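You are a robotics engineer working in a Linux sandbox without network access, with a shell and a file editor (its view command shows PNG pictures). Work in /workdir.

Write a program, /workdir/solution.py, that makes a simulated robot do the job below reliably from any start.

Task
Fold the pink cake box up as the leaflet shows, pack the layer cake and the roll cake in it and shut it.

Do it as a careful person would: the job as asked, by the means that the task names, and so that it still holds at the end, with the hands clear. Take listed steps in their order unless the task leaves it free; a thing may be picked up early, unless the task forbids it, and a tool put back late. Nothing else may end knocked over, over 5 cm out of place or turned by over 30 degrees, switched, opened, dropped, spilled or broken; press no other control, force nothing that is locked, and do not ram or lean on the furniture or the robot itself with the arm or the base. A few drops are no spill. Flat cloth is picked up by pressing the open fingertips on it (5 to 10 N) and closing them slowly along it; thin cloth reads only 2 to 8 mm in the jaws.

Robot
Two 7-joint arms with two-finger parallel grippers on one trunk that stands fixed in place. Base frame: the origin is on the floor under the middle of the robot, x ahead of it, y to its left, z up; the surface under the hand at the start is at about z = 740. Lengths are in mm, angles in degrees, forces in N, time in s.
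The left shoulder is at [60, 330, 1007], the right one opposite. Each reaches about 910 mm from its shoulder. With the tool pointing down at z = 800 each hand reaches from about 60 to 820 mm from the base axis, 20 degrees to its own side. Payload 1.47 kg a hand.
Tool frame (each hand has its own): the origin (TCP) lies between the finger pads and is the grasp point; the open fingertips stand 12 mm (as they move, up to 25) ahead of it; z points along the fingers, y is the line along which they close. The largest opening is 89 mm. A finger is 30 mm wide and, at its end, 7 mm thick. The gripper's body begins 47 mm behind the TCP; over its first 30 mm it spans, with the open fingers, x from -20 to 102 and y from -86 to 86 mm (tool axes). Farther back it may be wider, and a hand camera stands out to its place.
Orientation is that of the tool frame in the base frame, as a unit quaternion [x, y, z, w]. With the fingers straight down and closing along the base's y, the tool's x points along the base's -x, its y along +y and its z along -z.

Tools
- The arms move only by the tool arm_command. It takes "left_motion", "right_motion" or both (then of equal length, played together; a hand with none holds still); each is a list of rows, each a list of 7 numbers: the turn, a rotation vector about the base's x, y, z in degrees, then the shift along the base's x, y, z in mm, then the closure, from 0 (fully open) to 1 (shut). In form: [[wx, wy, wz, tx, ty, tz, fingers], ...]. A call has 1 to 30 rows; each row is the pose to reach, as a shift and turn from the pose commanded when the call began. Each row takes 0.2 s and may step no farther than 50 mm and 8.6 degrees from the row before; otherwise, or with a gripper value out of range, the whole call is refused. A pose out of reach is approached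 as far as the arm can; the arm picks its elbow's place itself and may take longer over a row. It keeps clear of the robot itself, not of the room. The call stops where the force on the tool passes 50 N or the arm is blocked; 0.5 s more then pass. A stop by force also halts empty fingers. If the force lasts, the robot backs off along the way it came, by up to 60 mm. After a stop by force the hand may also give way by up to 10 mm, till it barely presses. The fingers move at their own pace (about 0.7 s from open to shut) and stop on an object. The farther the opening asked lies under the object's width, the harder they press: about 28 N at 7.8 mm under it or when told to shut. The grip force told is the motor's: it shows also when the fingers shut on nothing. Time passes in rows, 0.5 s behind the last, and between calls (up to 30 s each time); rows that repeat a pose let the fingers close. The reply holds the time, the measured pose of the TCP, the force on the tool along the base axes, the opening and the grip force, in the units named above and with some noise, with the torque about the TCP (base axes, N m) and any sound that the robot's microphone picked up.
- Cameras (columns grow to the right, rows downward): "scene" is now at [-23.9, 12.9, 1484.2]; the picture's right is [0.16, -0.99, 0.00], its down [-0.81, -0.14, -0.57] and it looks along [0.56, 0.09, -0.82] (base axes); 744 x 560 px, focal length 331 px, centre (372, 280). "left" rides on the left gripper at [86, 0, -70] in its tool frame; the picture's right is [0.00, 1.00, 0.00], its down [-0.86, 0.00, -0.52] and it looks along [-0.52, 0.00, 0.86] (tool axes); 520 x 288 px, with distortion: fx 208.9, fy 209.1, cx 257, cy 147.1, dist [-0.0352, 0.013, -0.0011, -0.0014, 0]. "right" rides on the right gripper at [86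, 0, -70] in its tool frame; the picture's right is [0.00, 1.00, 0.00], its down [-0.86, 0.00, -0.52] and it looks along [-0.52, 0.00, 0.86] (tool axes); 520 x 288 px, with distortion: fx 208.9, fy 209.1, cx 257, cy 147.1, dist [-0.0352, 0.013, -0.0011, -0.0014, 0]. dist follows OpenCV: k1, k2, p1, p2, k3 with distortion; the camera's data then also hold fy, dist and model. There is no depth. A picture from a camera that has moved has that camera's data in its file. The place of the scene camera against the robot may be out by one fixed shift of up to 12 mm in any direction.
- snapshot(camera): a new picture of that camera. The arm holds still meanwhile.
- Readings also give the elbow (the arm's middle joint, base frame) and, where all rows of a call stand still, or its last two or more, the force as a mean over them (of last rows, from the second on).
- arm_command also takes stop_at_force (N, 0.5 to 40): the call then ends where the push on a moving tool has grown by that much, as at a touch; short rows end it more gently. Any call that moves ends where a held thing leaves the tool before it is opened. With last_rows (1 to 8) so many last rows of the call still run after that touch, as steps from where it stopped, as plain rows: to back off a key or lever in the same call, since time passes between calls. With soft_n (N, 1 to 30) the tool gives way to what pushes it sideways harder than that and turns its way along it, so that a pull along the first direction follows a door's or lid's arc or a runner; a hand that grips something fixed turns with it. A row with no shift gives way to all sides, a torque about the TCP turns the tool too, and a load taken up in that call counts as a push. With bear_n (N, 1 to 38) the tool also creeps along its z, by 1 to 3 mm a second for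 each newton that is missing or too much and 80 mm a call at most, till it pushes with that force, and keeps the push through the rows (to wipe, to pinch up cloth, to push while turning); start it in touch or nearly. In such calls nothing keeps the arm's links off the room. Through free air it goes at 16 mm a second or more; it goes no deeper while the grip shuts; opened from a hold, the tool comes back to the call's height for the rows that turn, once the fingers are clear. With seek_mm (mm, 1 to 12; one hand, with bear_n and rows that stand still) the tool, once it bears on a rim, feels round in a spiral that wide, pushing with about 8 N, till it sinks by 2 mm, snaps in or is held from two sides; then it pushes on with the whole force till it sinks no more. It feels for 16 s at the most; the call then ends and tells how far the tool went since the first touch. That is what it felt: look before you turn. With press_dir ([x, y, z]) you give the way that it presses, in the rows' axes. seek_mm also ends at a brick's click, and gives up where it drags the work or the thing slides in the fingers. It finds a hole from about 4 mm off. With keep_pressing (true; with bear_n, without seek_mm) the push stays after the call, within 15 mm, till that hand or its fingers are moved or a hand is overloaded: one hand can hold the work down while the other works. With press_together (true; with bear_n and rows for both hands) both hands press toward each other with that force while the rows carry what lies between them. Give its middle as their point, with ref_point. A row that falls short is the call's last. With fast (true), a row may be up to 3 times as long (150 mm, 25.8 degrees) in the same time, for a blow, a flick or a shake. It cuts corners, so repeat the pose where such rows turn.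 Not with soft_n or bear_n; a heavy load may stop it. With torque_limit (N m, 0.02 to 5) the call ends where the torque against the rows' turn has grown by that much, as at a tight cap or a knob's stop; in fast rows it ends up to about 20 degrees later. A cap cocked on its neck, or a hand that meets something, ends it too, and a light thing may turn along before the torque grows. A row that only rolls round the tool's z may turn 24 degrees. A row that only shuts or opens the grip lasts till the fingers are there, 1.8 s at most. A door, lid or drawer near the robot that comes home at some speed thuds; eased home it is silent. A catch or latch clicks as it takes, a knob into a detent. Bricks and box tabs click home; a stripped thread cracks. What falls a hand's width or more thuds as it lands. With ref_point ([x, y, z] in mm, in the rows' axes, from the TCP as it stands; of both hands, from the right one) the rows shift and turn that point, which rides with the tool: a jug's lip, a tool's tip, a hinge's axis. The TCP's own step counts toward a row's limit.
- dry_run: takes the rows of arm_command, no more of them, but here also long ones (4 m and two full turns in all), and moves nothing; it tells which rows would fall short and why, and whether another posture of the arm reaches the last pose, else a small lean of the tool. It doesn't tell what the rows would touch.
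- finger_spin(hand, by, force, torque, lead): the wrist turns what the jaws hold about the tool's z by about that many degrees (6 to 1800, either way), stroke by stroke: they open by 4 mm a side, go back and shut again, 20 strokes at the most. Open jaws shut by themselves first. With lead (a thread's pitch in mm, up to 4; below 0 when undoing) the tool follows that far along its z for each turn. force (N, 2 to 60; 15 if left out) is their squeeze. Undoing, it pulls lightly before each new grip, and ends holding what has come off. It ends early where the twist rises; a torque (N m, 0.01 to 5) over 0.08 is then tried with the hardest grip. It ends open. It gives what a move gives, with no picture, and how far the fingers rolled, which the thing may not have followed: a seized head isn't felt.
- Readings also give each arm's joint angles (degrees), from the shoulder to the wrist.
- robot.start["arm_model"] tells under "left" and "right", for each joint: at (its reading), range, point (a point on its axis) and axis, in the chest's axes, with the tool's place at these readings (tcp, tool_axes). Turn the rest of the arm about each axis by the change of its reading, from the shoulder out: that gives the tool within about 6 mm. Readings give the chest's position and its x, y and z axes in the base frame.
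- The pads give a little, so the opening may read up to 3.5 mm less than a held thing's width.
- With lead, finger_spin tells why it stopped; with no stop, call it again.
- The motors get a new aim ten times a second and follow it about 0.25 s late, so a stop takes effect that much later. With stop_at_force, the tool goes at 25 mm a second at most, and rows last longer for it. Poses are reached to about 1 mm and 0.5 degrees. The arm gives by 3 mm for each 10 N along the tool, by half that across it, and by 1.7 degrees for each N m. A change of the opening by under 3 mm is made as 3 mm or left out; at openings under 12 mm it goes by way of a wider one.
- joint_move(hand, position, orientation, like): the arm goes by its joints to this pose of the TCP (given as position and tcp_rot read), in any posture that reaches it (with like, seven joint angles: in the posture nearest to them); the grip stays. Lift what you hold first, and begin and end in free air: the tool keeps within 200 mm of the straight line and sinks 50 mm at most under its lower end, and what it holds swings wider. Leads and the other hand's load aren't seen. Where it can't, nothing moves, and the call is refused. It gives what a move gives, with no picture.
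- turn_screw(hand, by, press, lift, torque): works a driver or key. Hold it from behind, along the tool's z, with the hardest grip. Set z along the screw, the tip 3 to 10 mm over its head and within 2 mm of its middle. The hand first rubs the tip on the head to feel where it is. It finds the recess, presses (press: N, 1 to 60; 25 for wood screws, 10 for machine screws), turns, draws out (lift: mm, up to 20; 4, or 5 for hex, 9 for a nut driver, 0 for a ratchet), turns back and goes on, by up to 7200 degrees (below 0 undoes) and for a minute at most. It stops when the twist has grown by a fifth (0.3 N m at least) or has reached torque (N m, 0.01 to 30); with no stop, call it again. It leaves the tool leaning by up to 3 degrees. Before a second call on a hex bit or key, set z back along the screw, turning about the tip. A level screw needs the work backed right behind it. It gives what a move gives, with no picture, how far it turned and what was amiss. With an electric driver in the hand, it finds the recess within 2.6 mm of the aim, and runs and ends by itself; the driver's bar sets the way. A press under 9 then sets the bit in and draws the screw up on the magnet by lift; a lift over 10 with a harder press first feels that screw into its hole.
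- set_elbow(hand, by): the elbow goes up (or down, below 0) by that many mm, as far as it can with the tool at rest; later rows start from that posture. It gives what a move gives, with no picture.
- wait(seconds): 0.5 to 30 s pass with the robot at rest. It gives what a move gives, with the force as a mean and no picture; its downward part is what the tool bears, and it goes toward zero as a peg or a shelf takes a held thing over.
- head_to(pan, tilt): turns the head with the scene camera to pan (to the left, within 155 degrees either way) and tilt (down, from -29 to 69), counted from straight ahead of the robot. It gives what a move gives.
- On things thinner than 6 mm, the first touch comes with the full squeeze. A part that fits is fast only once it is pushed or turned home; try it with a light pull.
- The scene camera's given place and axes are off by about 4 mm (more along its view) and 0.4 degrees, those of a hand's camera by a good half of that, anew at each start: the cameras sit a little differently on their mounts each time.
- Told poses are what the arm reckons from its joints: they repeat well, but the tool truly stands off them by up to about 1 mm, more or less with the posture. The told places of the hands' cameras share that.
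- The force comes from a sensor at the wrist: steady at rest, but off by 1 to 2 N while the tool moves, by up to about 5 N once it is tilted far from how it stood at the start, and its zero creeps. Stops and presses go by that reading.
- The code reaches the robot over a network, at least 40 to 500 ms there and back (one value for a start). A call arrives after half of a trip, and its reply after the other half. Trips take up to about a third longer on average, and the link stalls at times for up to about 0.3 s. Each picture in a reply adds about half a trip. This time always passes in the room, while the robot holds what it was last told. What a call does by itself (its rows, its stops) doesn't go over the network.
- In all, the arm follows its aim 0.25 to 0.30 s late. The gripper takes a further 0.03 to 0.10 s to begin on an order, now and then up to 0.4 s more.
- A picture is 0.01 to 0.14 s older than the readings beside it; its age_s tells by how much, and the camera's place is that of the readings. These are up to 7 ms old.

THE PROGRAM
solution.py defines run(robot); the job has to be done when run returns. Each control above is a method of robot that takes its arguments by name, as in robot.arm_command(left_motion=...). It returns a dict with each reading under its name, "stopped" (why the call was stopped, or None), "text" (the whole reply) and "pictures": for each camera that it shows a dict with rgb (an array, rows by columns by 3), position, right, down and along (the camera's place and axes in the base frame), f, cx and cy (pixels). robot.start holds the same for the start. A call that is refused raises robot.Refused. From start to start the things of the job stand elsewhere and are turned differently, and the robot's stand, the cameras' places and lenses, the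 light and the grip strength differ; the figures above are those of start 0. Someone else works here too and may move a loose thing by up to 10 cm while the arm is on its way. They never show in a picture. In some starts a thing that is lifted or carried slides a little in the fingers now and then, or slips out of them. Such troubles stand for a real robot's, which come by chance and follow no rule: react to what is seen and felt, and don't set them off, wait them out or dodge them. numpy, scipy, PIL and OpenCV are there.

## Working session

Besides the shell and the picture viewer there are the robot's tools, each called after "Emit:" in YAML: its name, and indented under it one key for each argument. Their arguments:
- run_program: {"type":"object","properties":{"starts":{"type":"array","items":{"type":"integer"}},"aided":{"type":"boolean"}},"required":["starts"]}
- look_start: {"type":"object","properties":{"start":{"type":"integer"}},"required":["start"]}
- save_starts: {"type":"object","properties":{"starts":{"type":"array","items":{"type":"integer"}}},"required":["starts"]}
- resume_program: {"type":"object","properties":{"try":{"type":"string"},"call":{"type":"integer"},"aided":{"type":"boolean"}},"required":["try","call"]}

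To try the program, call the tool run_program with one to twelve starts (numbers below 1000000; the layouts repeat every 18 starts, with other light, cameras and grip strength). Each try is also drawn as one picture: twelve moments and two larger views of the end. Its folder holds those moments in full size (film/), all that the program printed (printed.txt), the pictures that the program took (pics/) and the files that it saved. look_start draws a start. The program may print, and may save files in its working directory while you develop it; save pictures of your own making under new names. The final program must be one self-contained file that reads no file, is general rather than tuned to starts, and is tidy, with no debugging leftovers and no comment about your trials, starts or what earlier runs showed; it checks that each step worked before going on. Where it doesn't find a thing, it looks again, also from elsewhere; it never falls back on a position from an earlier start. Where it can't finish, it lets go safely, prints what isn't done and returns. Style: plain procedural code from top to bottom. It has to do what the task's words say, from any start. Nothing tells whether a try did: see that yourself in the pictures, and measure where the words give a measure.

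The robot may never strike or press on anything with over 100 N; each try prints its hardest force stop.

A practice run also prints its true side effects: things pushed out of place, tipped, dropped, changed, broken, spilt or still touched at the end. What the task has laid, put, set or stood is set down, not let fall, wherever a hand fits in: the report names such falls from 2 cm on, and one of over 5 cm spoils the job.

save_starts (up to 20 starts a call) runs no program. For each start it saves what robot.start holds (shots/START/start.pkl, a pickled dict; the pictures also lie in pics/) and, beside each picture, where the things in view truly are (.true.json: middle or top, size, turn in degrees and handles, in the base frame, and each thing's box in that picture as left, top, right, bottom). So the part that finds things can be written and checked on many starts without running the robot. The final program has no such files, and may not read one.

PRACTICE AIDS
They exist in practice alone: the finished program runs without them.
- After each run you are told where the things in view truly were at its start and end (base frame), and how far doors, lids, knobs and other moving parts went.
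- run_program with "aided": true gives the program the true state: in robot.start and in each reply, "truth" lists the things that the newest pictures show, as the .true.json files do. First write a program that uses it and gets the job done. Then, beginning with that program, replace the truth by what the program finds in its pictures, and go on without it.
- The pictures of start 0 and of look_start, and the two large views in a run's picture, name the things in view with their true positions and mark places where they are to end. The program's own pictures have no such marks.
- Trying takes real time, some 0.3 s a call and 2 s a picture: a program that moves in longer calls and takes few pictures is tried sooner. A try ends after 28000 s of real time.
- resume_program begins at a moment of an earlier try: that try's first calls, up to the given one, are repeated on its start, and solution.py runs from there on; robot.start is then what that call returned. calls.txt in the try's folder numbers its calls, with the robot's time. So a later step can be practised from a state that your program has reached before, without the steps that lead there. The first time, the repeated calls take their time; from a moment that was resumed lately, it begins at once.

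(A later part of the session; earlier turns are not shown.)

```bash
cd /workdir && wc -l src/*.py && cat src/e_steps.py
```

```text
   92 src/a_geom.py
  193 src/b_arm.py
  104 src/c_eyes.py
  158 src/d_find.py
  100 src/dev.py
  469 src/e_steps.py
  132 src/f_run.py
 1248 total


# ---------------------------------------------------------------- laying the blank out

def push_board(s, name, direction, distance):
    """Pushes a board along one of its axes with two fingertips."""
    board = state['boards'][name]
    half = np.abs(direction @ turn(board[3])[:, :2]) @ BOARD_SIZE / 2
    yaw = s * ((s * np.degrees(np.arctan2(direction[1], direction[0])) + 135) % 180 - 135)
    start = vec(*board[:2], 5) - direction * (half + 28)
    poses = [start + (0, 0, 110), start, start + direction * (12.5 + distance), start + direction * distance,
             start + direction * distance + (0, 0, 110)]
    goals = [waypoint(tip, down(yaw), 55, (0, 0, 0)) for tip in poses]
    play({s: goals[:1]})
    play({s: goals[1:]}, mm=10)


def uncover(name):
    """Pushes a board that lies on the blank off it, the shortest way, while the other hand holds the blank."""
    board, outline = state['boards'][name], placed(BLANK, state['pose'])
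    s = 1 if board[1] > state['pose'][1] else -1
    directions = [turn(board[3] + quarter)[:, 0] for quarter in (0, 90, 180, 270)]
    distance, direction = next((d, way) for d in range(4, 400, 4) for way in directions
                               if gap(outline, board + np.r_[way * d, 0], BOARD_SIZE) > 8)
    path(-s, [((0, -s * 20, 60), down(), 0)])
    press(-s, 0, -s * 20, down(), 0, 6)
    push_board(s, name, direction, distance)
    state['pushes'].append((s, name, direction, distance))
    shift(-s, vec(0, 0, 80))
    state['boards'][name] = find_cake(name)


def overhang(v):
    """How far the front wall juts over the table's edge, all across a finger at v."""
    return state['edge'] - placed(vec((-121.5, v - 8), (-121.5, v + 8)), state['pose'])[:, 0].max()


def lifting_place():
    """The v at which the front wall juts out best for a finger to get under it."""
    return min((-70, -55, -40, -25, 25, 40, 55, 70), key=lambda v: abs(overhang(v) - 24) + 0.05 * abs(abs(v) - 50))


def drag():
    """Strokes the blank toward the table's edge with light fingertips, of whose way it follows about half."""
    pose, way = state['pose'], np.clip(max(overhang(50), overhang(-50)) - 24, -70, 40)
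    move = max((vec(way, aside, 0) for aside in range(-40, 41, 4)),
               key=lambda move: sum(min(room(pose + share * move), 10) for share in (0.2, 0.5, 1.2)) - 0.05 * abs(move[1]))
    path(-1, [((70, 0, 60), down(), 89)])
    press(-1, 70, 0, down(), 89, 1.5)
    position, R, _ = state[-1]
    play({-1: [(position + 2 * move, R, 89)]}, mm=12)
    shift(-1, vec(0, 0, 50))


# ---------------------------------------------------------------- front and back

def raise_front():
    """Folds the overhanging front wall from below, far past upright because it springs back."""
    v = lifting_place()
    wrist_y = placed(vec(-270, v), state['pose'])[1]
    s, R = 1 if wrist_y < 0 else -1, down(0, 35, np.interp(wrist_y, (-190, -70, 70, 190), (-25, 0, 0, 25)))

    def under(angle, reach, depth=0):
        c, n = cos_sin(angle)
        return vec(-63.6 - reach * c, v, reach * n) + depth * R[:, 2] - 15.5 * R[:, 0], R
    path(-s, [((45, 0.6 * v, 60), lean(0, 10, -s * 10))])
    press(-s, 45, 0.6 * v, lean(0, 10, -s * 10), 0, 9)
    swing(s, waypoint((-150, v, 100), R))
    path(s, [under(0, 65, -30), under(0, 65, 18), under(0, 60, 18)], mm=20)
    path(s, [under(t, 59, 18) for t in range(5, 51, 5)] + [under(t, 43) for t in np.linspace(58, 148, 16)])
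    call('wait', seconds=20)
    path(s, [under(110, 46), under(75, 50), ((-100, v, 80), R), ((-110, s * 110, 130), down())])
    shift(-s, vec(0, 0, 100))


def front_pose(s, h, opening=0, u=-63.6):
    return vec(u, s * 35, h), down(-s * 90), opening


def pinch_front(s):
    path(s, [front_pose(s, 110, 49, -73), front_pose(s, 30, 49, -73)])
    path(s, [front_pose(s, 30, 27, -66), front_pose(s, 31)], hold=3)
    holds(s, 1, 3.5, 'the front wall')


def holds(s, least, most, what):
    if not least < reading(s, 'gripper_width') < most:
        raise RuntimeError('the %s hand does not hold %s' % (HAND[s], what))


def carry(s, pose):
    state['pose'] = pose
    path(s, [front_pose(s, 31.5)], mm=25, deg=5, hold=1, loaded=True)
    holds(s, 1, 3.5, 'the front wall')


def release_front(s):
    path(s, [front_pose(s, 30.5), front_pose(s, 31, 44, -66)], hold=2)
    path(s, [front_pose(s, 110, 44, -68)])


def move_box(pose):
    pinch_front(-1)
    carry(-1, pose)
    release_front(-1)


def behind_lid(s, angle, v=71):
    """Shut fingers reaching in from the side, under the tuck flap as lid and back wall turn up together."""
    c, n = cos_sin(angle)
    gap_under = 20 * abs(c) + 10 * n
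    tip = vec(63.6 + 208 * c + gap_under * n, s * v, 208 * n - gap_under * c - np.interp(angle, (60, 100), (11, 0)))
    return tip, down(-s * np.interp(angle, (30, 70), (100, 90)), 50)


def lift_lid(pose):
    """Tips the blank over the table's edge, so that the other hand gets under the lid and can bend it up."""
    def tipped(angle, opening=0, back=0):
        tip, R, _ = front_pose(-1, 31)
        return rot((0, -1, 0), angle) @ (tip - R[:, 2] * back), rot((0, -1, 0), angle) @ R, opening
    pinch_front(-1)
    carry(-1, pose)
    tip, R = vec(274, 58, 25), down(-102, 68)
    swing(1, waypoint(tip + (0, 60, 110), R))
    path(-1, [tipped(t) for t in (4, 8, 12, 15, 18)], hold=1, loaded=True)
    holds(-1, 1, 3.5, 'the front wall')
    path(1, [(tip + (10, 60, 50), R), (tip + (9, 45, 8), R), (tip, R)], mm=20)
    path(-1, [tipped(t) for t in (15, 13, 11.5)], hold=1)
    path(-1, [tipped(11.5, 36)], hold=2)
    path(-1, [tipped(11.5, 36, 60), ((10, -10, 85), lean(90, -20)), ((30, -10, 25), lean(90, -20))])
    path(-1, [((30, -10, -3), lean(90, -20))], mm=6)
    path(1, [behind_lid(1, t) for t in (*range(25, 97, 5), 85, 70, 55, 40, 28)]
         + [behind_lid(1, 28, 125), behind_lid(1, 50, 200)])
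    shift(-1, vec(0, 0, 110))


def hold_side(s):
    """Presses a flat side wall onto the table with open fingers."""
    R = lean(s * 90, 0, s * 14)
    path(s, [((0, s * 205, 90), R, 89)])
    press(s, 0, s * 188, R, 89, 4.5)


def raise_back():
    hold_side(-1)
    path(1, [behind_lid(1, 50, 200), behind_lid(1, 20, 130), behind_lid(1, 20)])
    path(1, [behind_lid(1, t) for t in range(25, 151, 5)])
    call('wait', seconds=25)
    path(1, [behind_lid(1, t) for t in (135, 120, 105, 90, 75, 62)] + [behind_lid(1, 62, 200)])
    shift(-1, vec(0, 0, 110))


def against(name, folds, u, v, R, half=(15.5, 10)):
    """Shut fingertips that touch the outside of a panel at this point of it."""
    point, axes = on_panel(name, folds, u, v)
    return point - axes[:, 2] * (1 + np.abs(axes[:, 2] @ R[:, :2]) @ half), R


def fold_ears(s):
    """Folds the ears of both walls right over, so that they spring back to a little inside the side's line."""
    def ear(wall, angle):
        name = '%s %s ear' % (HAND[s], wall)
        if wall == 'back':
            R, leaning, u = lean(s * 20, np.interp(angle, (0, 90), (-15, -30)), s * 52), (78, 86, 80, 70), 87.6
        else:
            R, leaning, u = lean(-s * 60, 0, s * 10), (78, 88, 84, 74), -87.6
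        return against(name, {wall: np.interp(angle, (0, 30, 90, 160), leaning), name: angle}, u, s * 133.4, R)
    hold_side(-s)
    for wall, ways_in, ways_out in (('back', ((20, 70, 80), (20, 40, 28), (20, 0, 0)), ((-35, 0, 10), (-60, 20, 55))),
                                    ('front', ((-20, 0, 75), (-20, 0, 0)), ((25, 0, 10), (25, 0, 60)))):
        tip, R = ear(wall, 0)
        path(s, [(tip + vec(*way) * (1, s, 1), R) for way in ways_in] + [ear(wall, t) for t in range(0, 171, 10)])
        call('wait', seconds=2)
        tip, R = ear(wall, 170)
        path(s, [(tip + vec(*way) * (1, s, 1), R) for way in ways_out])
    path(s, [((-60, s * 170, 110), R)])
    shift(-s, vec(0, 0, 110))


# ---------------------------------------------------------------- the side walls

def beside(s, corner, slant, opening=0):
    """Jaws across side s, slanting outward; corner is the (v, h) of the outer fingertip's pad."""
    c, n = cos_sin(slant)
    R = rot((-s, 0, 0), slant) @ lean(0, -np.interp(slant, (40, 65), (13, 0)))
    return vec(-32, s * (corner[0] - opening / 2 * c), corner[1] + opening / 2 * n), R, opening


def tipped_up(v, h, tilt):
    """Where a point gets to when the box is tipped about its far bottom edge."""
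    c, n = cos_sin(tilt)
    return vec(-95.8 + (v + 95.8) * c - h * n, (v + 95.8) * n + h * c)


def under_side(s, v, h, tilt):
    return beside(s, tipped_up(v, h, tilt) + 7 * vec(*cos_sin(70)) * (1, -1), 70)


def rolling(s, angle):
    """One finger stays outside the wall while the other takes the inner wall over its top.

    It pushes close to the two creases at first, so that the outer one of them gives way before the inner one.
    """
    reach = np.interp(angle, (50, 90, 115, 140, 155), (22, 17, 17, 36, 48))
    c, n = cos_sin(angle)
    inner = vec(np.interp(angle, (0, 90, 180), (96.8, 93, 90)) - reach * n, np.interp(angle, (0, 90, 180), (59, 60, 59)) + reach * c)
    outer = vec(97.5, min(46, inner[1]))
    across = inner - outer
    return beside(s, outer, np.degrees(np.arctan2(across[1], -across[0])), np.linalg.norm(across))


def roll_inner_wall(s):
    """Rolls the raised wall's inner half over the ears and seats its tabs. True if it then stands firm."""
    path(s, [beside(s, (98, 46), 80, opening) for opening in (0, 17, 34, 34)])
    path(s, [rolling(s, t) for t in range(15, 146, 5)])
    call('wait', seconds=10)
    path(s, [rolling(s, t) for t in (150, 155, 160)])
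    path(s, [beside(s, (93.5, 13), 0)], hold=4)
    path(s, [beside(s, (98, 14), 0, 10)], hold=5)
    path(s, [beside(s, (105, 16), 0, 24)], hold=3)
    path(s, [beside(s, (105, 72), 0, 24), beside(s, (93, 72), 0)], hold=2)
    unloaded = reading(s, 'force')[2]
    path(s, [beside(s, (93, 64), 0), beside(s, (93, 57.5), 0)], mm=4, hold=8)
    firm = reading(s, 'force')[2] > unloaded + 5
    path(s, [beside(s, (93, 110), 0), beside(s, (200, 130), 0)])
    return firm


def fold_side(s):
    """Raises a side wall and rolls it over the ears.

    The other hand holds the far side, by its ears or by its finished wall, and tips the box
    so that the fingers get under the flat wall.
    """
    walled, side = -s in state['walled'], HAND[s]

    def clamp(h, opening=0, tilt=0, v=93.4):
        v, h = tipped_up(-v, h + (22.2 if walled else 2.2), tilt)
        return vec(4, s * v, h), rot((s, 0, 0), tilt) @ lean(s * 180, -8), opening

    def outside(angle, reach, tilt=0):
        c, n = cos_sin(angle)
        return under_side(s, 95.8 + reach * c + n, 1 + reach * n - c, tilt)
    tip, R, opening = clamp(4, 36, v=94)
    way_in = [(tip + (-70, -s * 20, 120), down(s * 90), opening)] + [
        (tip + offset, R, opening) for offset in ((-40, 0, 100), (-8, 0, 60), (0, 0, 4))]
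    aside = ((0, s * 230, 165), down(-s * 45, 30))
    path(-s, way_in)
    if not walled:
        path(-s, [(tip - (0, 0, 4), R, opening)], mm=3)
        path(s, [aside, behind_lid(s, 58, 200)] + [behind_lid(s, t) for t in (58, 65, 75, 85, 89, 92)])
    path(-s, [clamp(1.5, 26), clamp(2.5, 16), clamp(3)], hold=3)
    holds(-s, *((5, 8) if walled else (1, 3.5)), 'the far side')
    if not walled:
        path(s, [behind_lid(s, 80), behind_lid(s, 70), behind_lid(s, 70, 200), aside])

    path(s, [beside(s, (250, 120), 50), under_side(s, 240, -18, 12)])
    path(-s, [clamp(3.5, 0, 12)], mm=10, deg=3, hold=1, loaded=True)
    path(s, [under_side(s, v, h, 12) for v, h in ((203, -14), (200, 0), (192, 24), (176, 42), (155, 48))], mm=15)
    stages = ((45, 62, 9), (55, 52, 5), (65, 48, 2), (72, 47, 0), (80, 47, 0), (90, 47, 0))
    play({-s: [waypoint(*clamp(3.5 if tilt else 2.5, 0, tilt)) for _, _, tilt in stages],
          s: [waypoint(*outside(*stage)) for stage in stages]}, mm=6, deg=2)
    state['folds'].update({side + ' outer': 50, side + ' top': 40, side + ' inner': 55})
    for again in (False, True, True):
        if again:
            path(s, [beside(s, (200, 90), 50)] + [outside(t, 47) for t in (25, 45, 60, 72, 80, 90)], mm=15)
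        if roll_inner_wall(s):
            state['walled'].add(s)
            break
    path(-s, [clamp(8, 40, v=94)], hold=2)
    path(-s, way_in[2::-1])


# ---------------------------------------------------------------- the lid's flaps

def fold_tuck():
    """Creases the tuck flap only a little past square: its spring is what keeps the lid shut."""
    def grip(angle, opening=0, out=0):
        point, axes = on_panel('tuck', {'back': 90, 'tuck': angle}, 272.7, -66)
        z = unit(vec(0, 1, 0) - 0.2 * axes[:, 0])
        x = unit(z * (axes[:, 0] @ z) - axes[:, 0])
        return point - z * out, np.column_stack([x, np.cross(z, x), z]), opening
    pinch_front(1)
    path(-1, [((20, -220, 220), lean(0, 0, -70), 44), grip(0, 44, 130), grip(0, 44, 60), grip(0, 44)])
    path(-1, [grip(0)], hold=3)
    holds(-1, 1, 3.5, 'the tuck flap')
    path(-1, [grip(t) for t in (*range(5, 101, 5), *range(95, 59, -5))])
    path(-1, [grip(60, 36)], hold=2)
    path(-1, [grip(60, 36, 110), ((40, -220, 190), lean(0, 0, -60))])
    release_front(1)


def fold_wing(s):
    """Folds a wing of the lid right over, so that it springs back to square."""
    name = HAND[s] + ' wing'

    def wing(angle):
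        folds = {'back': np.interp(angle, (60, 160), (90, 86.5)), 'lid': np.interp(angle, (0, 20, 90, 160), (0, 8, 0, -6)), name: angle}
        return against(name, folds, 163, s * 119.5, lean(s * 20, np.interp(angle, (0, 90), (0, -30)), s * 52))
    pinch_front(-s)
    tip, R = wing(0)
    path(s, [(tip + (20, s * 80, 40), R), (tip + (20, 0, 0), R)] + [wing(t) for t in range(0, 171, 10)])
    call('wait', seconds=10)
    tip, R = wing(170)
    path(s, [(tip + (-35, 0, 0), R), (tip + (-65, s * 15, 5), R), ((-30, s * 200, 140), R)])
    release_front(-s)


# ---------------------------------------------------------------- the cakes

GRIP_OPENING = {'layer cake': 35.3, 'roll cake': 36}
TIPS_ABOVE_FOOT = {'layer cake': 9, 'roll cake': 13}


def grasp(s, name, place):
    """Comes down on a cake, looking again on the way, and grips it too gently to dent it."""
    def over(height, opening):
        return waypoint((*place[:2], height), down(s * ((s * place[3] + 135) % 180 - 135)), opening, (0, 0, 0))
    height = 135
    for _ in range(6):
        play({s: [over(height, 70)]}, hold=2)
        seen = cake_in(photograph(HAND[s]), name, place, (130, 130), 3)
        if seen is None:
            raise RuntimeError('the hand camera does not show the ' + name)
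        steady, place = np.linalg.norm(seen[:2] - place[:2]) < 7, seen
        if steady and height == 66:
            break
        height = 66 if steady or height == 135 else 135
    else:
        raise RuntimeError('the %s does not stay in place' % name)
    play({s: [over(56, 64)]})
    play({s: [over(20, 64), over(3, 64)]}, mm=6, stop_at_force=2.5)
    if tips_height(s) > BOARD_HEIGHT + 12:
        raise RuntimeError('the fingers came down on top of the ' + name)
    foot, opening = BOARD_HEIGHT if tips_height(s) > 6 else 0, GRIP_OPENING[name]
    for _ in range(3):
        play({s: [over(foot + TIPS_ABOVE_FOOT[name], 47)]}, hold=3)
        play({s: [over(foot + TIPS_ABOVE_FOOT[name] + 0.5, opening)]}, hold=4)
        if reading(s, 'gripper_force') > 1.9:
            return
        opening -= 2
    raise RuntimeError('the fingers do not feel the ' + name)


def hold_offset(s, name):
    """How far the held cake lies off the fingers' middle, along the tool's x."""
    position, R = measured(s)
    guess = vec(*position[:2], TABLE + tips_height(s) - TIPS_ABOVE_FOOT[name], np.degrees(np.arctan2(R[1, 0], R[0, 0])))
    seen = cake_in(photograph(HAND[s]), name, guess, (40, 40))
    if not holds_cake(s):
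        raise RuntimeError('the %s is not in the fingers' % name)
    return 0 if seen is None else (seen[:3] - position) @ R[:, 0]


def stow(s, name, u):
    """Takes a lifted cake round the lid's wing, lowers it into the box and lets go."""
    R, floor = down(-s * 90), 2.5 + TIPS_ABOVE_FOOT[name]

    def carry_by(*stops, **options):
        return path(s, [((u, v, floor + up), R, state[s][2]) for u, v, up in stops], loaded=True, **options)
    u_now, v_now = in_box_frame(measured(s)[0])
    carry_by((u_now, s * max(abs(v_now), 215), 40), (-60, s * 215, 40), mm=25, deg=7, hold=1)
    pose, _, filled = box_in(photograph('scene'), {})
    if filled < WELL_SEEN:
        raise RuntimeError('the box is not to be seen')
    state['pose'], v = pose, s * hold_offset(s, name)
    carry_by((-66, s * 200, 82), (-66, v, 82), (-26, v, 80), (-22, v, 64), mm=22, hold=1)
    carry_by((u - 2, v, 40), (u, v, 20), (u, v, 0), mm=15, stop_at_force=5)
    if tips_height(s) > floor + 10:
        raise RuntimeError('something is in the way of the ' + name)
    shift(s, vec(0, 0, 0), 44, hold=3)
    path(s, [((u, v, 46), R, 44)], mm=12)
    path(s, [((-24, v, 70), R, 44), ((-66, v, 100), R), ((-66, s * 150, 130), R)])


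def pack(name, u):
    """Sets a cake down across the box, or else back where it was."""
    place = find_cake(name)
    s = 1 if place[1] > state['pose'][1] else -1
    grasp(s, name, place)
    home, R, opening = state[s]
    try:
        shift(s, vec(0, 0, 30), mm=10, loaded=True)
        stow(s, name, u)
    except RuntimeError:
        if holds_cake(s):
            u_now, v_now = in_box_frame(measured(s)[0])
            way_out = ((u_now - 6, v_now), (-66, v_now), (-66, s * 215)) if abs(v_now) < 200 else ()
            path(s, [((*stop, 96), down(-s * 90), opening) for stop in way_out], mm=22, loaded=True)
            play({s: [(home + (0, 0, up), R, opening) for up in (40, 20, 0)]}, mm=20, hold=1, loaded=True)
        raise


def push_cake_back(name):
    """Pushes a cake to the back of the box, where the lid leaves the hand no room to set it down.

    The right hand bears on a side wall meanwhile. The left fingers feel their way down past the front wall.
    """
    v, R = in_box_frame(state['packed'][name])[1], down(90)
    path(-1, [beside(-1, (200, 130), 50), beside(-1, (85, 76), 62)])
    if not path(-1, [beside(-1, (85, 52), 62)], stop_at_force=3):
        raise RuntimeError('the side wall was not felt')
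    shift(-1, vec(0, 0, -2))
    path(1, [((-66, 150, 120), R), ((-66, v, 100), R), ((-42, v, 70), R), ((-42, v, 52), R)], mm=25)
    if all(path(1, [((u, v, 47), R), ((u, v, 27), R)], stop_at_force=4) for u in range(-50, -37, 3)):
        raise RuntimeError('there is no room for the fingers before the ' + name)
    path(1, [((-34, v, 27), R), ((12, v, 24), lean(90, -14)), ((4, v, 27), lean(90, -14))], mm=8)
    path(1, [((-24, v, 70), R), ((-66, v, 100), R), ((-66, 150, 130), R)])
    path(-1, [beside(-1, (90, 80), 62), beside(-1, (200, 130), 50)])


# ---------------------------------------------------------------- shutting

def from_front(u, h, opening=0):
    """Jaws that slant down from the front, one finger over the other, with the lower fingertip's pad at (u, h)."""
    R = lean(-90, -55)
    return vec(u, 0, h) - R[:, 1] * opening / 2, R, opening


def bend_lid():
    """Bends the lid down so that it stays half shut, while the left hand stops the box from sliding."""
    def on_lid(angle):
        point, axes = on_panel('lid', {'back': 90, 'lid': angle}, 121.5 + np.interp(angle, (10, 55), (95, 60)), 0)
        return point - axes[:, 2] + (15.5, 0, 0), down()
    path(1, [from_front(-100, 40), from_front(-70, 32)])
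    path(-1, [((105, -170, 165), down()), ((105, 0, 160), down())] + [on_lid(t) for t in (*range(-10, 71, 5), 50, 30)])


def stand_behind():
    """Sets the right fingers behind the box and nudges it, after which it stands exactly at their tips."""
    path(-1, [((100, 0, 130), down()), ((95, 0, 35), down()), ((86, 0, 35), down())], mm=25)
    path(-1, [((75.6, 0, 35), down())], mm=3)
    state['pose'] = state['pose'] - 4 * turn(state['pose'][2])[:, 0]


def tuck_in():
    """The lower finger swings the tuck flap in and guides it past the front wall as the upper one lowers the lid."""
    def on_tuck(angle):
        point = on_panel('tuck', {'back': 90, 'lid': 50, 'tuck': angle}, 245.7 + np.interp(angle, (40, 90), (36, 45)), 0)[0]
        return from_front(point[0], point[2], 54)
    path(1, [from_front(-130, 60), from_front(-130, 180, 54), on_tuck(0)])
    for a in (40, 55, 70, 85, 100, 112):
        path(1, [on_tuck(t) for t in range(a - 15 if a > 40 else 0, a + 1, 3)], mm=4)
    path(1, [from_front(-45.5, 96, 49), from_front(-45.5, 96, 44), from_front(-50.5, 76.5, 44)], mm=4)
    path(1, [from_front(np.interp(opening, (15, 31), (-58, -51)), 76.5, opening) for opening in range(39, 26, -4)], mm=1.5)
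    path(1, [from_front(np.interp(opening, (15, 31), (-58, -51)), 76.5, opening) for opening in range(23, 14, -4)], mm=1.5)
    path(1, [from_front(-64, 69, 24), from_front(-70, 60, 34), from_front(-72, 42, 38)], mm=4)


def press_lid():
    """Presses the lid home, and the front wall upright again where the tuck flap has pushed it out."""
    path(1, [from_front(-80, 85, 42)])
    path(1, [from_front(-72, 55, 42), from_front(-72, 18, 42)], stop_at_force=6)
    if tips_height(1) > 62:
        raise RuntimeError('the lid does not go down')
    path(1, [from_front(-70, 26, 38), from_front(-67, 31, 33), from_front(-64, 35, 28)], mm=3)
    call('wait', seconds=15)


def shut_lid():
    """Tucks the flap in, or presses the lid home if it is in."""
    swing(1, waypoint(*from_front(-130, 110)))
    if not folded('lid', 35):
        bend_lid()
    stand_behind()
    (press_lid if folded('lid', 66) else tuck_in)()
    path(1, [from_front(-80, 45, 50), from_front(-140, 110, 50)])
    path(-1, [((95, 0, 35), down()), ((100, 0, 150), down())])
    swing(1, park_pose(1))
```

```bash
cd /workdir && cat src/a_geom.py src/b_arm.py src/f_run.py
```

```text
"""Folds a roll-end cake box from its flat blank, packs two cakes in it and shuts it.

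Places on the box are given in its own frame: u toward the lid, v to the left, h up from
the table, with the origin under the middle of its base. A side s is +1 (left) or -1 (right).
"""
import re

import cv2
import numpy as np
from scipy.spatial.transform import Rotation

TABLE = 740.0
HAND = {1: 'left', -1: 'right'}
state = {}


def vec(*numbers):
    return np.array(numbers, float)


def unit(v):
    return np.asarray(v, float) / np.linalg.norm(v)


def rot(axis, degrees):
    return cv2.Rodrigues(unit(axis) * np.radians(degrees))[0]


def turn(degrees):
    return rot((0, 0, 1), degrees)


def cos_sin(degrees):
    return np.cos(np.radians(degrees)), np.sin(np.radians(degrees))


# ---------------------------------------------------------------- the blank

def both_sides(half):
    return np.vstack([half, half[::-1] * (1, -1)])


def blank_panels():
    """Name: (parent, point on the crease, crease direction, outline in the flat blank)."""
    panels = {
        'base': (None, None, None, both_sides(vec((-63.6, 95.8), (63.6, 95.8)))),
        'front': ('base', (-63.6, 0), (0, 1),
                  both_sides(vec((-63.6, 93.4), (-121.5, 93.4), (-121.5, 10), (-114, 7), (-111.5, 0)))),
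        'back': ('base', (63.6, 0), (0, -1), both_sides(vec((63.6, 93.4), (121.5, 93.4)))),
        'lid': ('back', (121.5, 0), (0, -1), both_sides(vec((121.5, 87.5), (245.7, 87.5)))),
        'tuck': ('lid', (245.7, 0), (0, -1), both_sides(vec((245.7, 84), (280, 84), (293, 77), (299, 62)))),
    }
    ear = vec((65, 93.4), (66, 150), (70, 153.5), (104, 153.5), (118, 128), (120.5, 93.4))
    wing = vec((123, 87.5), (129, 105), (143, 119), (160, 130), (176, 137.5), (224, 137.5), (242, 87.5))
    for s, side in HAND.items():
        for name, parent, v, outline in (
                ('front ear', 'front', 93.4, ear * (-1, 1)),
                ('back ear', 'back', 93.4, ear),
                ('wing', 'lid', 87.5, wing),
                ('outer', 'base', 95.8, vec((-64.5, 95.8), (-64.5, 153.8), (64.5, 153.8), (64.5, 95.8))),
                ('top', side + ' outer', 153.8, vec((-61, 153.8), (-61, 158.6), (61, 158.6), (61, 153.8))),
                ('inner', side + ' top', 158.6, vec((-61, 158.6), (-58.5, 215.5), (58.5, 215.5), (61, 158.6)))):
            panels[side + ' ' + name] = (parent, (0, s * v), (s, 0), outline * (1, s))
    return panels


PANELS = blank_panels()


def panel_frames(folds):
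    """Turn and shift of each panel in the box frame, for these fold angles."""
    frames = {'base': (np.eye(3), vec(0, 0, 1))}
    for name, (parent, point, axis, _) in PANELS.items():
        if parent and folds.get(name):
            R0, t0 = frames[parent]
            R, p = rot((*axis, 0), folds[name]), vec(*point, 0)
            frames[name] = (R0 @ R, t0 + R0 @ (p - R @ p))
        elif parent:
            frames[name] = frames[parent]
    return frames


def on_panel(name, folds, u, v):
    """Where a point of the flat blank lies once folded, and the axes of its panel."""
    R, t = panel_frames(folds)[name]
    return R @ vec(u, v, 0) + t, R


def box_faces(pose, folds):
    """The panels' outlines in the base frame, for a box at pose (x, y, yaw)."""
    B, centre = turn(pose[2]), vec(pose[0], pose[1], TABLE)
    return [PANELS[name][3] @ (B @ R)[:, :2].T + (B @ t + centre) for name, (R, t) in panel_frames(folds).items()]


# ---------------------------------------------------------------- the arms

JOINT_POINTS = vec((0, 0, 0), (0, 0, 0), (0, 0, 293), (52.5, 0, 293), (-25, 0, 635.5), (-25, 0, 635.5), (-101, 0, 732.5))
JOINT_RANGE = vec((-172, -113, -172, 0, -172, -92, -172), (172, 115, 172, 178, 172, 175, 172))


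def call(control, **arguments):
    state['reading'] = getattr(state['robot'], control)(**arguments)
    return state['reading']


def reading(s, name):
    return state['reading'][HAND[s] + '_' + name]


def measured(s):
    return vec(*reading(s, 'position')), Rotation.from_quat(reading(s, 'tcp_rot')).as_matrix()


def resync(s):
    state[s] = (*measured(s), state[s][2])


def tip_ahead(opening):
    """How far the fingertips stand ahead of the TCP."""
    return np.sqrt(55 ** 2 - (opening / 2 - 9) ** 2) - 29.84


def tips_height(s):
    return measured(s)[0][2] - tip_ahead(reading(s, 'gripper_width')) - TABLE


def holds_cake(s):
    return reading(s, 'gripper_force') > 0.7 and reading(s, 'gripper_width') > 25


def down(yaw=0, pitch=0, roll=0):
    """Tool pointing down with its x toward yaw, then pitched and rolled about its own axes."""
    return turn(yaw) @ np.diag((1., -1, -1)) @ rot((0, 1, 0), pitch) @ rot((1, 0, 0), roll)


def lean(yaw, toward_u=0, toward_v=0):
    """Tool pointing down with its x toward yaw, its body leaning by these angles."""
    slope = np.tan(np.radians((toward_u, toward_v)))
    tilt = np.degrees(np.arctan(np.hypot(*slope)))
    return rot((-slope[1], slope[0], 0), tilt) @ down(yaw) if tilt else down(yaw)


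def waypoint(tip, R, opening=0, pose=None):
    """TCP pose that brings the middle of the fingertips to a place in the box frame."""
    x, y, yaw = state['pose'] if pose is None else pose
    R = turn(yaw) @ R
    return vec(x, y, TABLE) + turn(yaw) @ vec(*tip) - R[:, 2] * tip_ahead(opening), R, opening


def rotation_between(first, second):
    return Rotation.from_matrix(second @ first.T).as_rotvec()


def rows_through(paths, mm, deg):
    """Cuts the hands' paths into rows of at most mm and deg, in step with each other."""
    rows, last = [], {s: state[s] for s in paths}
    for goals in zip(*paths.values()):
        goals = dict(zip(paths, goals))
        turns = {s: rotation_between(last[s][1], goals[s][1]) for s in paths}
        count = int(np.ceil(max(max(np.linalg.norm(goals[s][0] - last[s][0]) / mm,
                                    np.degrees(np.linalg.norm(turns[s])) / deg, 0.5) for s in paths) - 1e-6))
        for t in np.arange(1, count + 1) / count:
            rows.append({s: (last[s][0] + t * (goals[s][0] - last[s][0]),
                             Rotation.from_rotvec(t * turns[s]).as_matrix() @ last[s][1], goals[s][2]) for s in paths})
        last = goals
    return rows


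def play(paths, mm=40, deg=8, hold=0, loaded=False, **options):
    """Moves the hands along {side: TCP waypoints}. True if a touch ended the move."""
    rows = rows_through(paths, mm, deg)
    rows += rows[-1:] * hold
    while rows:
        part, rows = rows[:30], rows[30:]
        motions = {HAND[s] + '_motion': [
            [*np.degrees(rotation_between(state[s][1], row[s][1])).tolist(),
             *(row[s][0] - state[s][0]).tolist(), float(1 - row[s][2] / 89)] for row in part] for s in paths}
        stopped = call('arm_command', **motions, **options)['stopped']
        state.update(part[-1])
        if not stopped and all(np.linalg.norm(measured(s)[0] - state[s][0]) < 12 for s in paths):
            continue
        for s in paths:
            resync(s)
        if stopped and 'as much as was asked' in stopped:
            return True
        if 'left the tool' not in (stopped or '') or (loaded and not any(map(holds_cake, paths))):
            raise RuntimeError(stopped or 'a hand fell short of its pose')
        # Fingers that slide off a flap, or a soft grip that wavers, also count as a thing leaving the tool: carry on.
        rest = part[int(re.search(r'row (\d+)', stopped).group(1)) - 1:] + rows
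        rows = rows_through({s: [row[s] for row in rest] for s in paths}, mm, deg)
    return False


def path(s, poses, **options):
    """Moves one hand along (fingertips, tool axes[, opening]) poses in the box frame."""
    return play({s: [waypoint(*pose) for pose in poses]}, **options)


def shift(s, offset, opening=None, **options):
    position, R = measured(s)
    return play({s: [(position + offset, R, state[s][2] if opening is None else opening)]}, **options)


def forward(s, angles):
    """The TCP's pose and the joints' points and axes for these joint angles."""
    R, t, points, axes = np.eye(3), vec(60, 330 * s, 1007), [], []
    for i, point in enumerate(JOINT_POINTS):
        axis = vec(0, 1, 0) if i % 2 else vec(0, 0, -s)
        points.append(R @ point + t)
        axes.append(R @ axis)
        step = rot(axis, angles[i])
        t, R = R @ (point - step @ point) + t, R @ step
    return R @ vec(-101, 0, 882.3) + t, R @ np.diag((-1., -1, 1)), np.array(points), np.array(axes)


def posture(s, position, R):
    """Elbow-up joint angles for a pose, as far from the twisting joints' limits as can be."""
    found = []
    for wrist in (0, 110, -110):
        angles = vec(-s * np.degrees(np.arctan2(position[1] - 330 * s, position[0] - 60)), 10, 0, 110, 0, 60, wrist)
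        for n in range(80):
            tcp, axes_now, points, axes = forward(s, angles)
            error = np.r_[(position - tcp) / 300, rotation_between(axes_now, R)]
            J = np.vstack([np.cross(axes, tcp - points).T / 300, axes.T])
            inverse = J.T @ np.linalg.inv(J @ J.T + 1e-3 * np.eye(6))
            relax = -np.radians(angles) * vec(0, 0, 0.2, 0, 0.06, 0, 0.02) * (n < 70)
            step = inverse @ (error - J @ relax) + relax
            angles = np.clip(angles + np.degrees(step / max(1, np.abs(step).max() / 0.4)), *JOINT_RANGE)
        found.append((3e4 * np.linalg.norm(error) + np.abs(angles) @ vec(0, 0, 1, 0, 0.5, 0, 0.3), angles.tolist()))
    return min(found)[1]


def swing(s, goal):
    """Goes through free air by the joints, which also brings the arm into a good posture."""
    position, R, _ = goal
    call('joint_move', hand=HAND[s], position=position.tolist(),
         orientation=Rotation.from_matrix(R).as_quat().tolist(), like=posture(s, position, R))
    resync(s)


def park_pose(s):
    x, y, _ = state['pose']
    return waypoint((max(x - 20, 310), y + s * 250, 170), down(), 0, (0, 0, 0))


def park(*sides):
    play({s: [park_pose(s)] for s in sides})


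def aside_pose(s):
    return vec(310, s * 440, 1000), down(), 0


def stand_aside():
    """Takes both hands out of the scene camera's view of the table."""
    for s in HAND:
        if np.linalg.norm(measured(s)[0] - aside_pose(s)[0]) > 10:
            swing(s, aside_pose(s))


def press(s, u, v, R, opening, depth):
    """Feels for the card from above and then bears on it by sinking that much deeper."""
    path(s, [((u, v, 14), R, opening)])
    if not path(s, [((u, v, -6), R, opening)], stop_at_force=3):
        raise RuntimeError('nothing was felt under the fingertips')
    shift(s, vec(0, 0, -depth), mm=5)


def retreat():
    """Lets go of whatever the hands hold and takes them out of the way."""
    def back_off(s):
        resync(s)
        if state[s][0][2] < TABLE + 200:
            if reading(s, 'gripper_width') > 0.8:
                shift(s, vec(0, 0, 0), max(45, min(state[s][2] + 12, 89)), hold=4)
            shift(s, -60 * measured(s)[1][:, 2], mm=20)
            shift(s, vec(0, 0, max(0, TABLE + 240 - measured(s)[0][2])))
        shift(s, vec(0, 0, 0), 0)

    for move in (back_off, lambda s: swing(s, aside_pose(s))):
        for s in sorted(HAND, key=lambda s: -s * measured(s)[0][1]):
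            try:
                move(s)
            except (RuntimeError, state['robot'].Refused) as trouble:
                print('The', HAND[s], 'hand could not move away freely:', trouble)


# ---------------------------------------------------------------- the job

def attempt(what, step, arguments, done, expected=(), tries=3):
    """Does a step, looks at the box and does the step again until done() holds."""
    state['task'] = what
    for _ in range(tries):
        try:
            step(*arguments)
            park(*HAND)
        except (RuntimeError, state['robot'].Refused) as trouble:
            print('Trouble while trying to %s: %s' % (what, trouble))
            retreat()
        look(expected)
        if done():
            return
    raise RuntimeError('it did not work in %d tries' % tries)


def folded(name, least, most=180):
    return least <= state['folds'].get(name, 0) <= most


def near(pose, mm, degrees):
    return bool(np.all(np.abs(state['pose'] - pose) <= (*np.broadcast_to(mm, 2), degrees)))


def juts_out():
    return 17 < overhang(lifting_place()) < max(32, state['edge'] - 215)


def ears_folded(s):
    """Seen from the robot an ear lies before other card, so the hand's camera checks from the side."""
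    names = HAND[s] + ' front ear', HAND[s] + ' back ear'
    state['folds'][names[0]] = 0
    state['folds'][names[0]] = box_in(photograph(HAND[s]), {names[0]: 92}, 16, 0)[1][names[0]]
    return all(folded(name, 70, 125) for name in names)


def lay_out():
    """Finds everything, frees the blank and drags it until its front wall overhangs the table."""
    call('head_to', pan=0, tilt=57)
    stand_aside()
    look(span=280, swing_by=90)
    attempt('measure the blank', survey, (), lambda: 'edge' in state)
    state['boards'] = {name: find_cake(name) for name in CAKE_HEIGHT}
    for name in CAKE_HEIGHT:
        def clear():
            return gap(placed(BLANK, state['pose']), state['boards'][name], BOARD_SIZE) > -4
        if not clear():
            attempt('push the board off the blank', uncover, (name,), clear)
    if not juts_out():
        attempt('drag the blank to the edge', drag, (), juts_out, tries=10)


def fold_box():
    attempt('raise the front wall', raise_front, (), lambda: folded('front', 60, 110), {'front': 83})
    pose = roomy_pose([state['edge'] + 2], 0, 90, hands=area(232, 365, 0, 262))
    attempt('lift the lid', lift_lid, (pose,), lambda: folded('back', 22), {'back': 34, 'lid': 0})
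    pose = roomy_pose(np.maximum(state['edge'] + 72, np.arange(360, 421, 10)), 0, 12, area(-65, 65, -216, 216),
                      np.vstack([area(-124, 120, -312, 312), area(-92, 72, -396, 396), area(232, 300, 50, 200)]))
    attempt('move the box off the edge', move_box, (pose,), lambda: near(pose, 20, 5), {'back': 34})
    attempt('raise the back wall', raise_back, (), lambda: folded('back', 72, 100), {'back': 81, 'lid': 0})
    for s, side in HAND.items():
        ears = {side + ' front ear': 92, side + ' back ear': 90}
        attempt('fold the %s ears' % side, fold_ears, (s,), lambda: ears_folded(s),
                {**ears, 'back': 75, 'front': 68})
    attempt('straighten the front wall', move_box, (pose,), lambda: near(pose, 20, 5), {'front': 87, 'back': 75})
    for s, side in HAND.items():
        wall = {side + ' outer': 90, side + ' top': 90, side + ' inner': 90, side + ' front ear': 90, side + ' back ear': 90}
        attempt('fold the %s wall' % side, fold_side, (s,),
                lambda: s in state['walled'] and folded(side + ' outer', 80), {**wall, 'back': 89})
    pose = roomy_pose([max(state['edge'] + 115, 450)], 0, 60, area(-65, 80, -140, 140), area(-130, 120, -200, 200))
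    attempt('move the box back', move_box, (pose,), lambda: near(pose, 20, 5), {'back': 89})
    attempt('fold the tuck flap', fold_tuck, (), lambda: folded('tuck', 30), {'tuck': 49, 'back': 87, 'lid': 0})
    for s, side in HAND.items():
        attempt('fold the %s wing' % side, fold_wing, (s,), lambda: folded(side + ' wing', 87),
                {side + ' wing': 90, 'back': 84, 'lid': -2})


def packed(name, least_u, most_u):
    """Whether the cake lies across the box, with its middle within these bounds."""
    x, y, yaw = state['pose']
    seen = cake_in(photograph('scene'), name, vec(x, y, TABLE + 2, yaw + 90), (64, 40))
    if seen is None:
        return False
    state['packed'][name] = seen
    u, v = in_box_frame(seen)
    return least_u < u < most_u and abs(v) < 26 and abs((seen[3] - yaw) % 180 - 90) < 20


def lid_shut():
    """Seen from above a lid that stands ajar looks shut, so a hand's camera checks from the side."""
    path(1, [((-22, 230, 50), lean(0, 0, 55))], hold=2)
    view = photograph('left')
    park(1)

    def folds(lid):
        return {**state['folds'], 'lid': lid, 'tuck': np.interp(lid, (62, 72), (55, 90))}
    fits = [fit(view, 'card', lambda numbers: box_faces(numbers[:3], folds(numbers[3])), (*state['pose'], lid),
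                (4, 4, 1, 6), vec(2, 2, 2, 0.5)) for lid in (90, 75, 50, 20)]
    numbers, _, filled = max(fits, key=lambda found: found[1])
    state['folds'] = folds(numbers[3])
    look()
    return filled > WELL_SEEN and folded('lid', 85)


def pack_and_shut():
    for s, name, direction, distance in state['pushes'][::-1]:
        if distance > 25:
            attempt('push the board back', push_board, (s, name, -direction, distance), lambda: True)
    attempt('pack the layer cake', pack, ('layer cake', -10), lambda: packed('layer cake', -45, 52), tries=5)
    attempt('push the layer cake back', push_cake_back, ('layer cake',), lambda: packed('layer cake', 34, 52))
    attempt('pack the roll cake', pack, ('roll cake', -19), lambda: packed('roll cake', -45, 5), tries=5)
    attempt('shut the lid', shut_lid, (), lid_shut, {'lid': 85, 'tuck': 90, 'back': 90}, tries=3)


def run(robot):
    state.clear()
    state.update(robot=robot, reading=robot.start, task='find the things', pose=vec(480, 0, 0), folds={},
                 correction=np.zeros(4), pushes=[], walled=set(), woods={}, packed={})
    for s in HAND:
        state[s] = (*measured(s), 89)
    try:
        lay_out()
        fold_box()
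        pack_and_shut()
        print('The box is folded, packed and shut.')
    except (RuntimeError, robot.Refused) as trouble:
        print('Not done: could not %s (%s); the steps after it are left undone.' % (state['task'], trouble))
        retreat()
```

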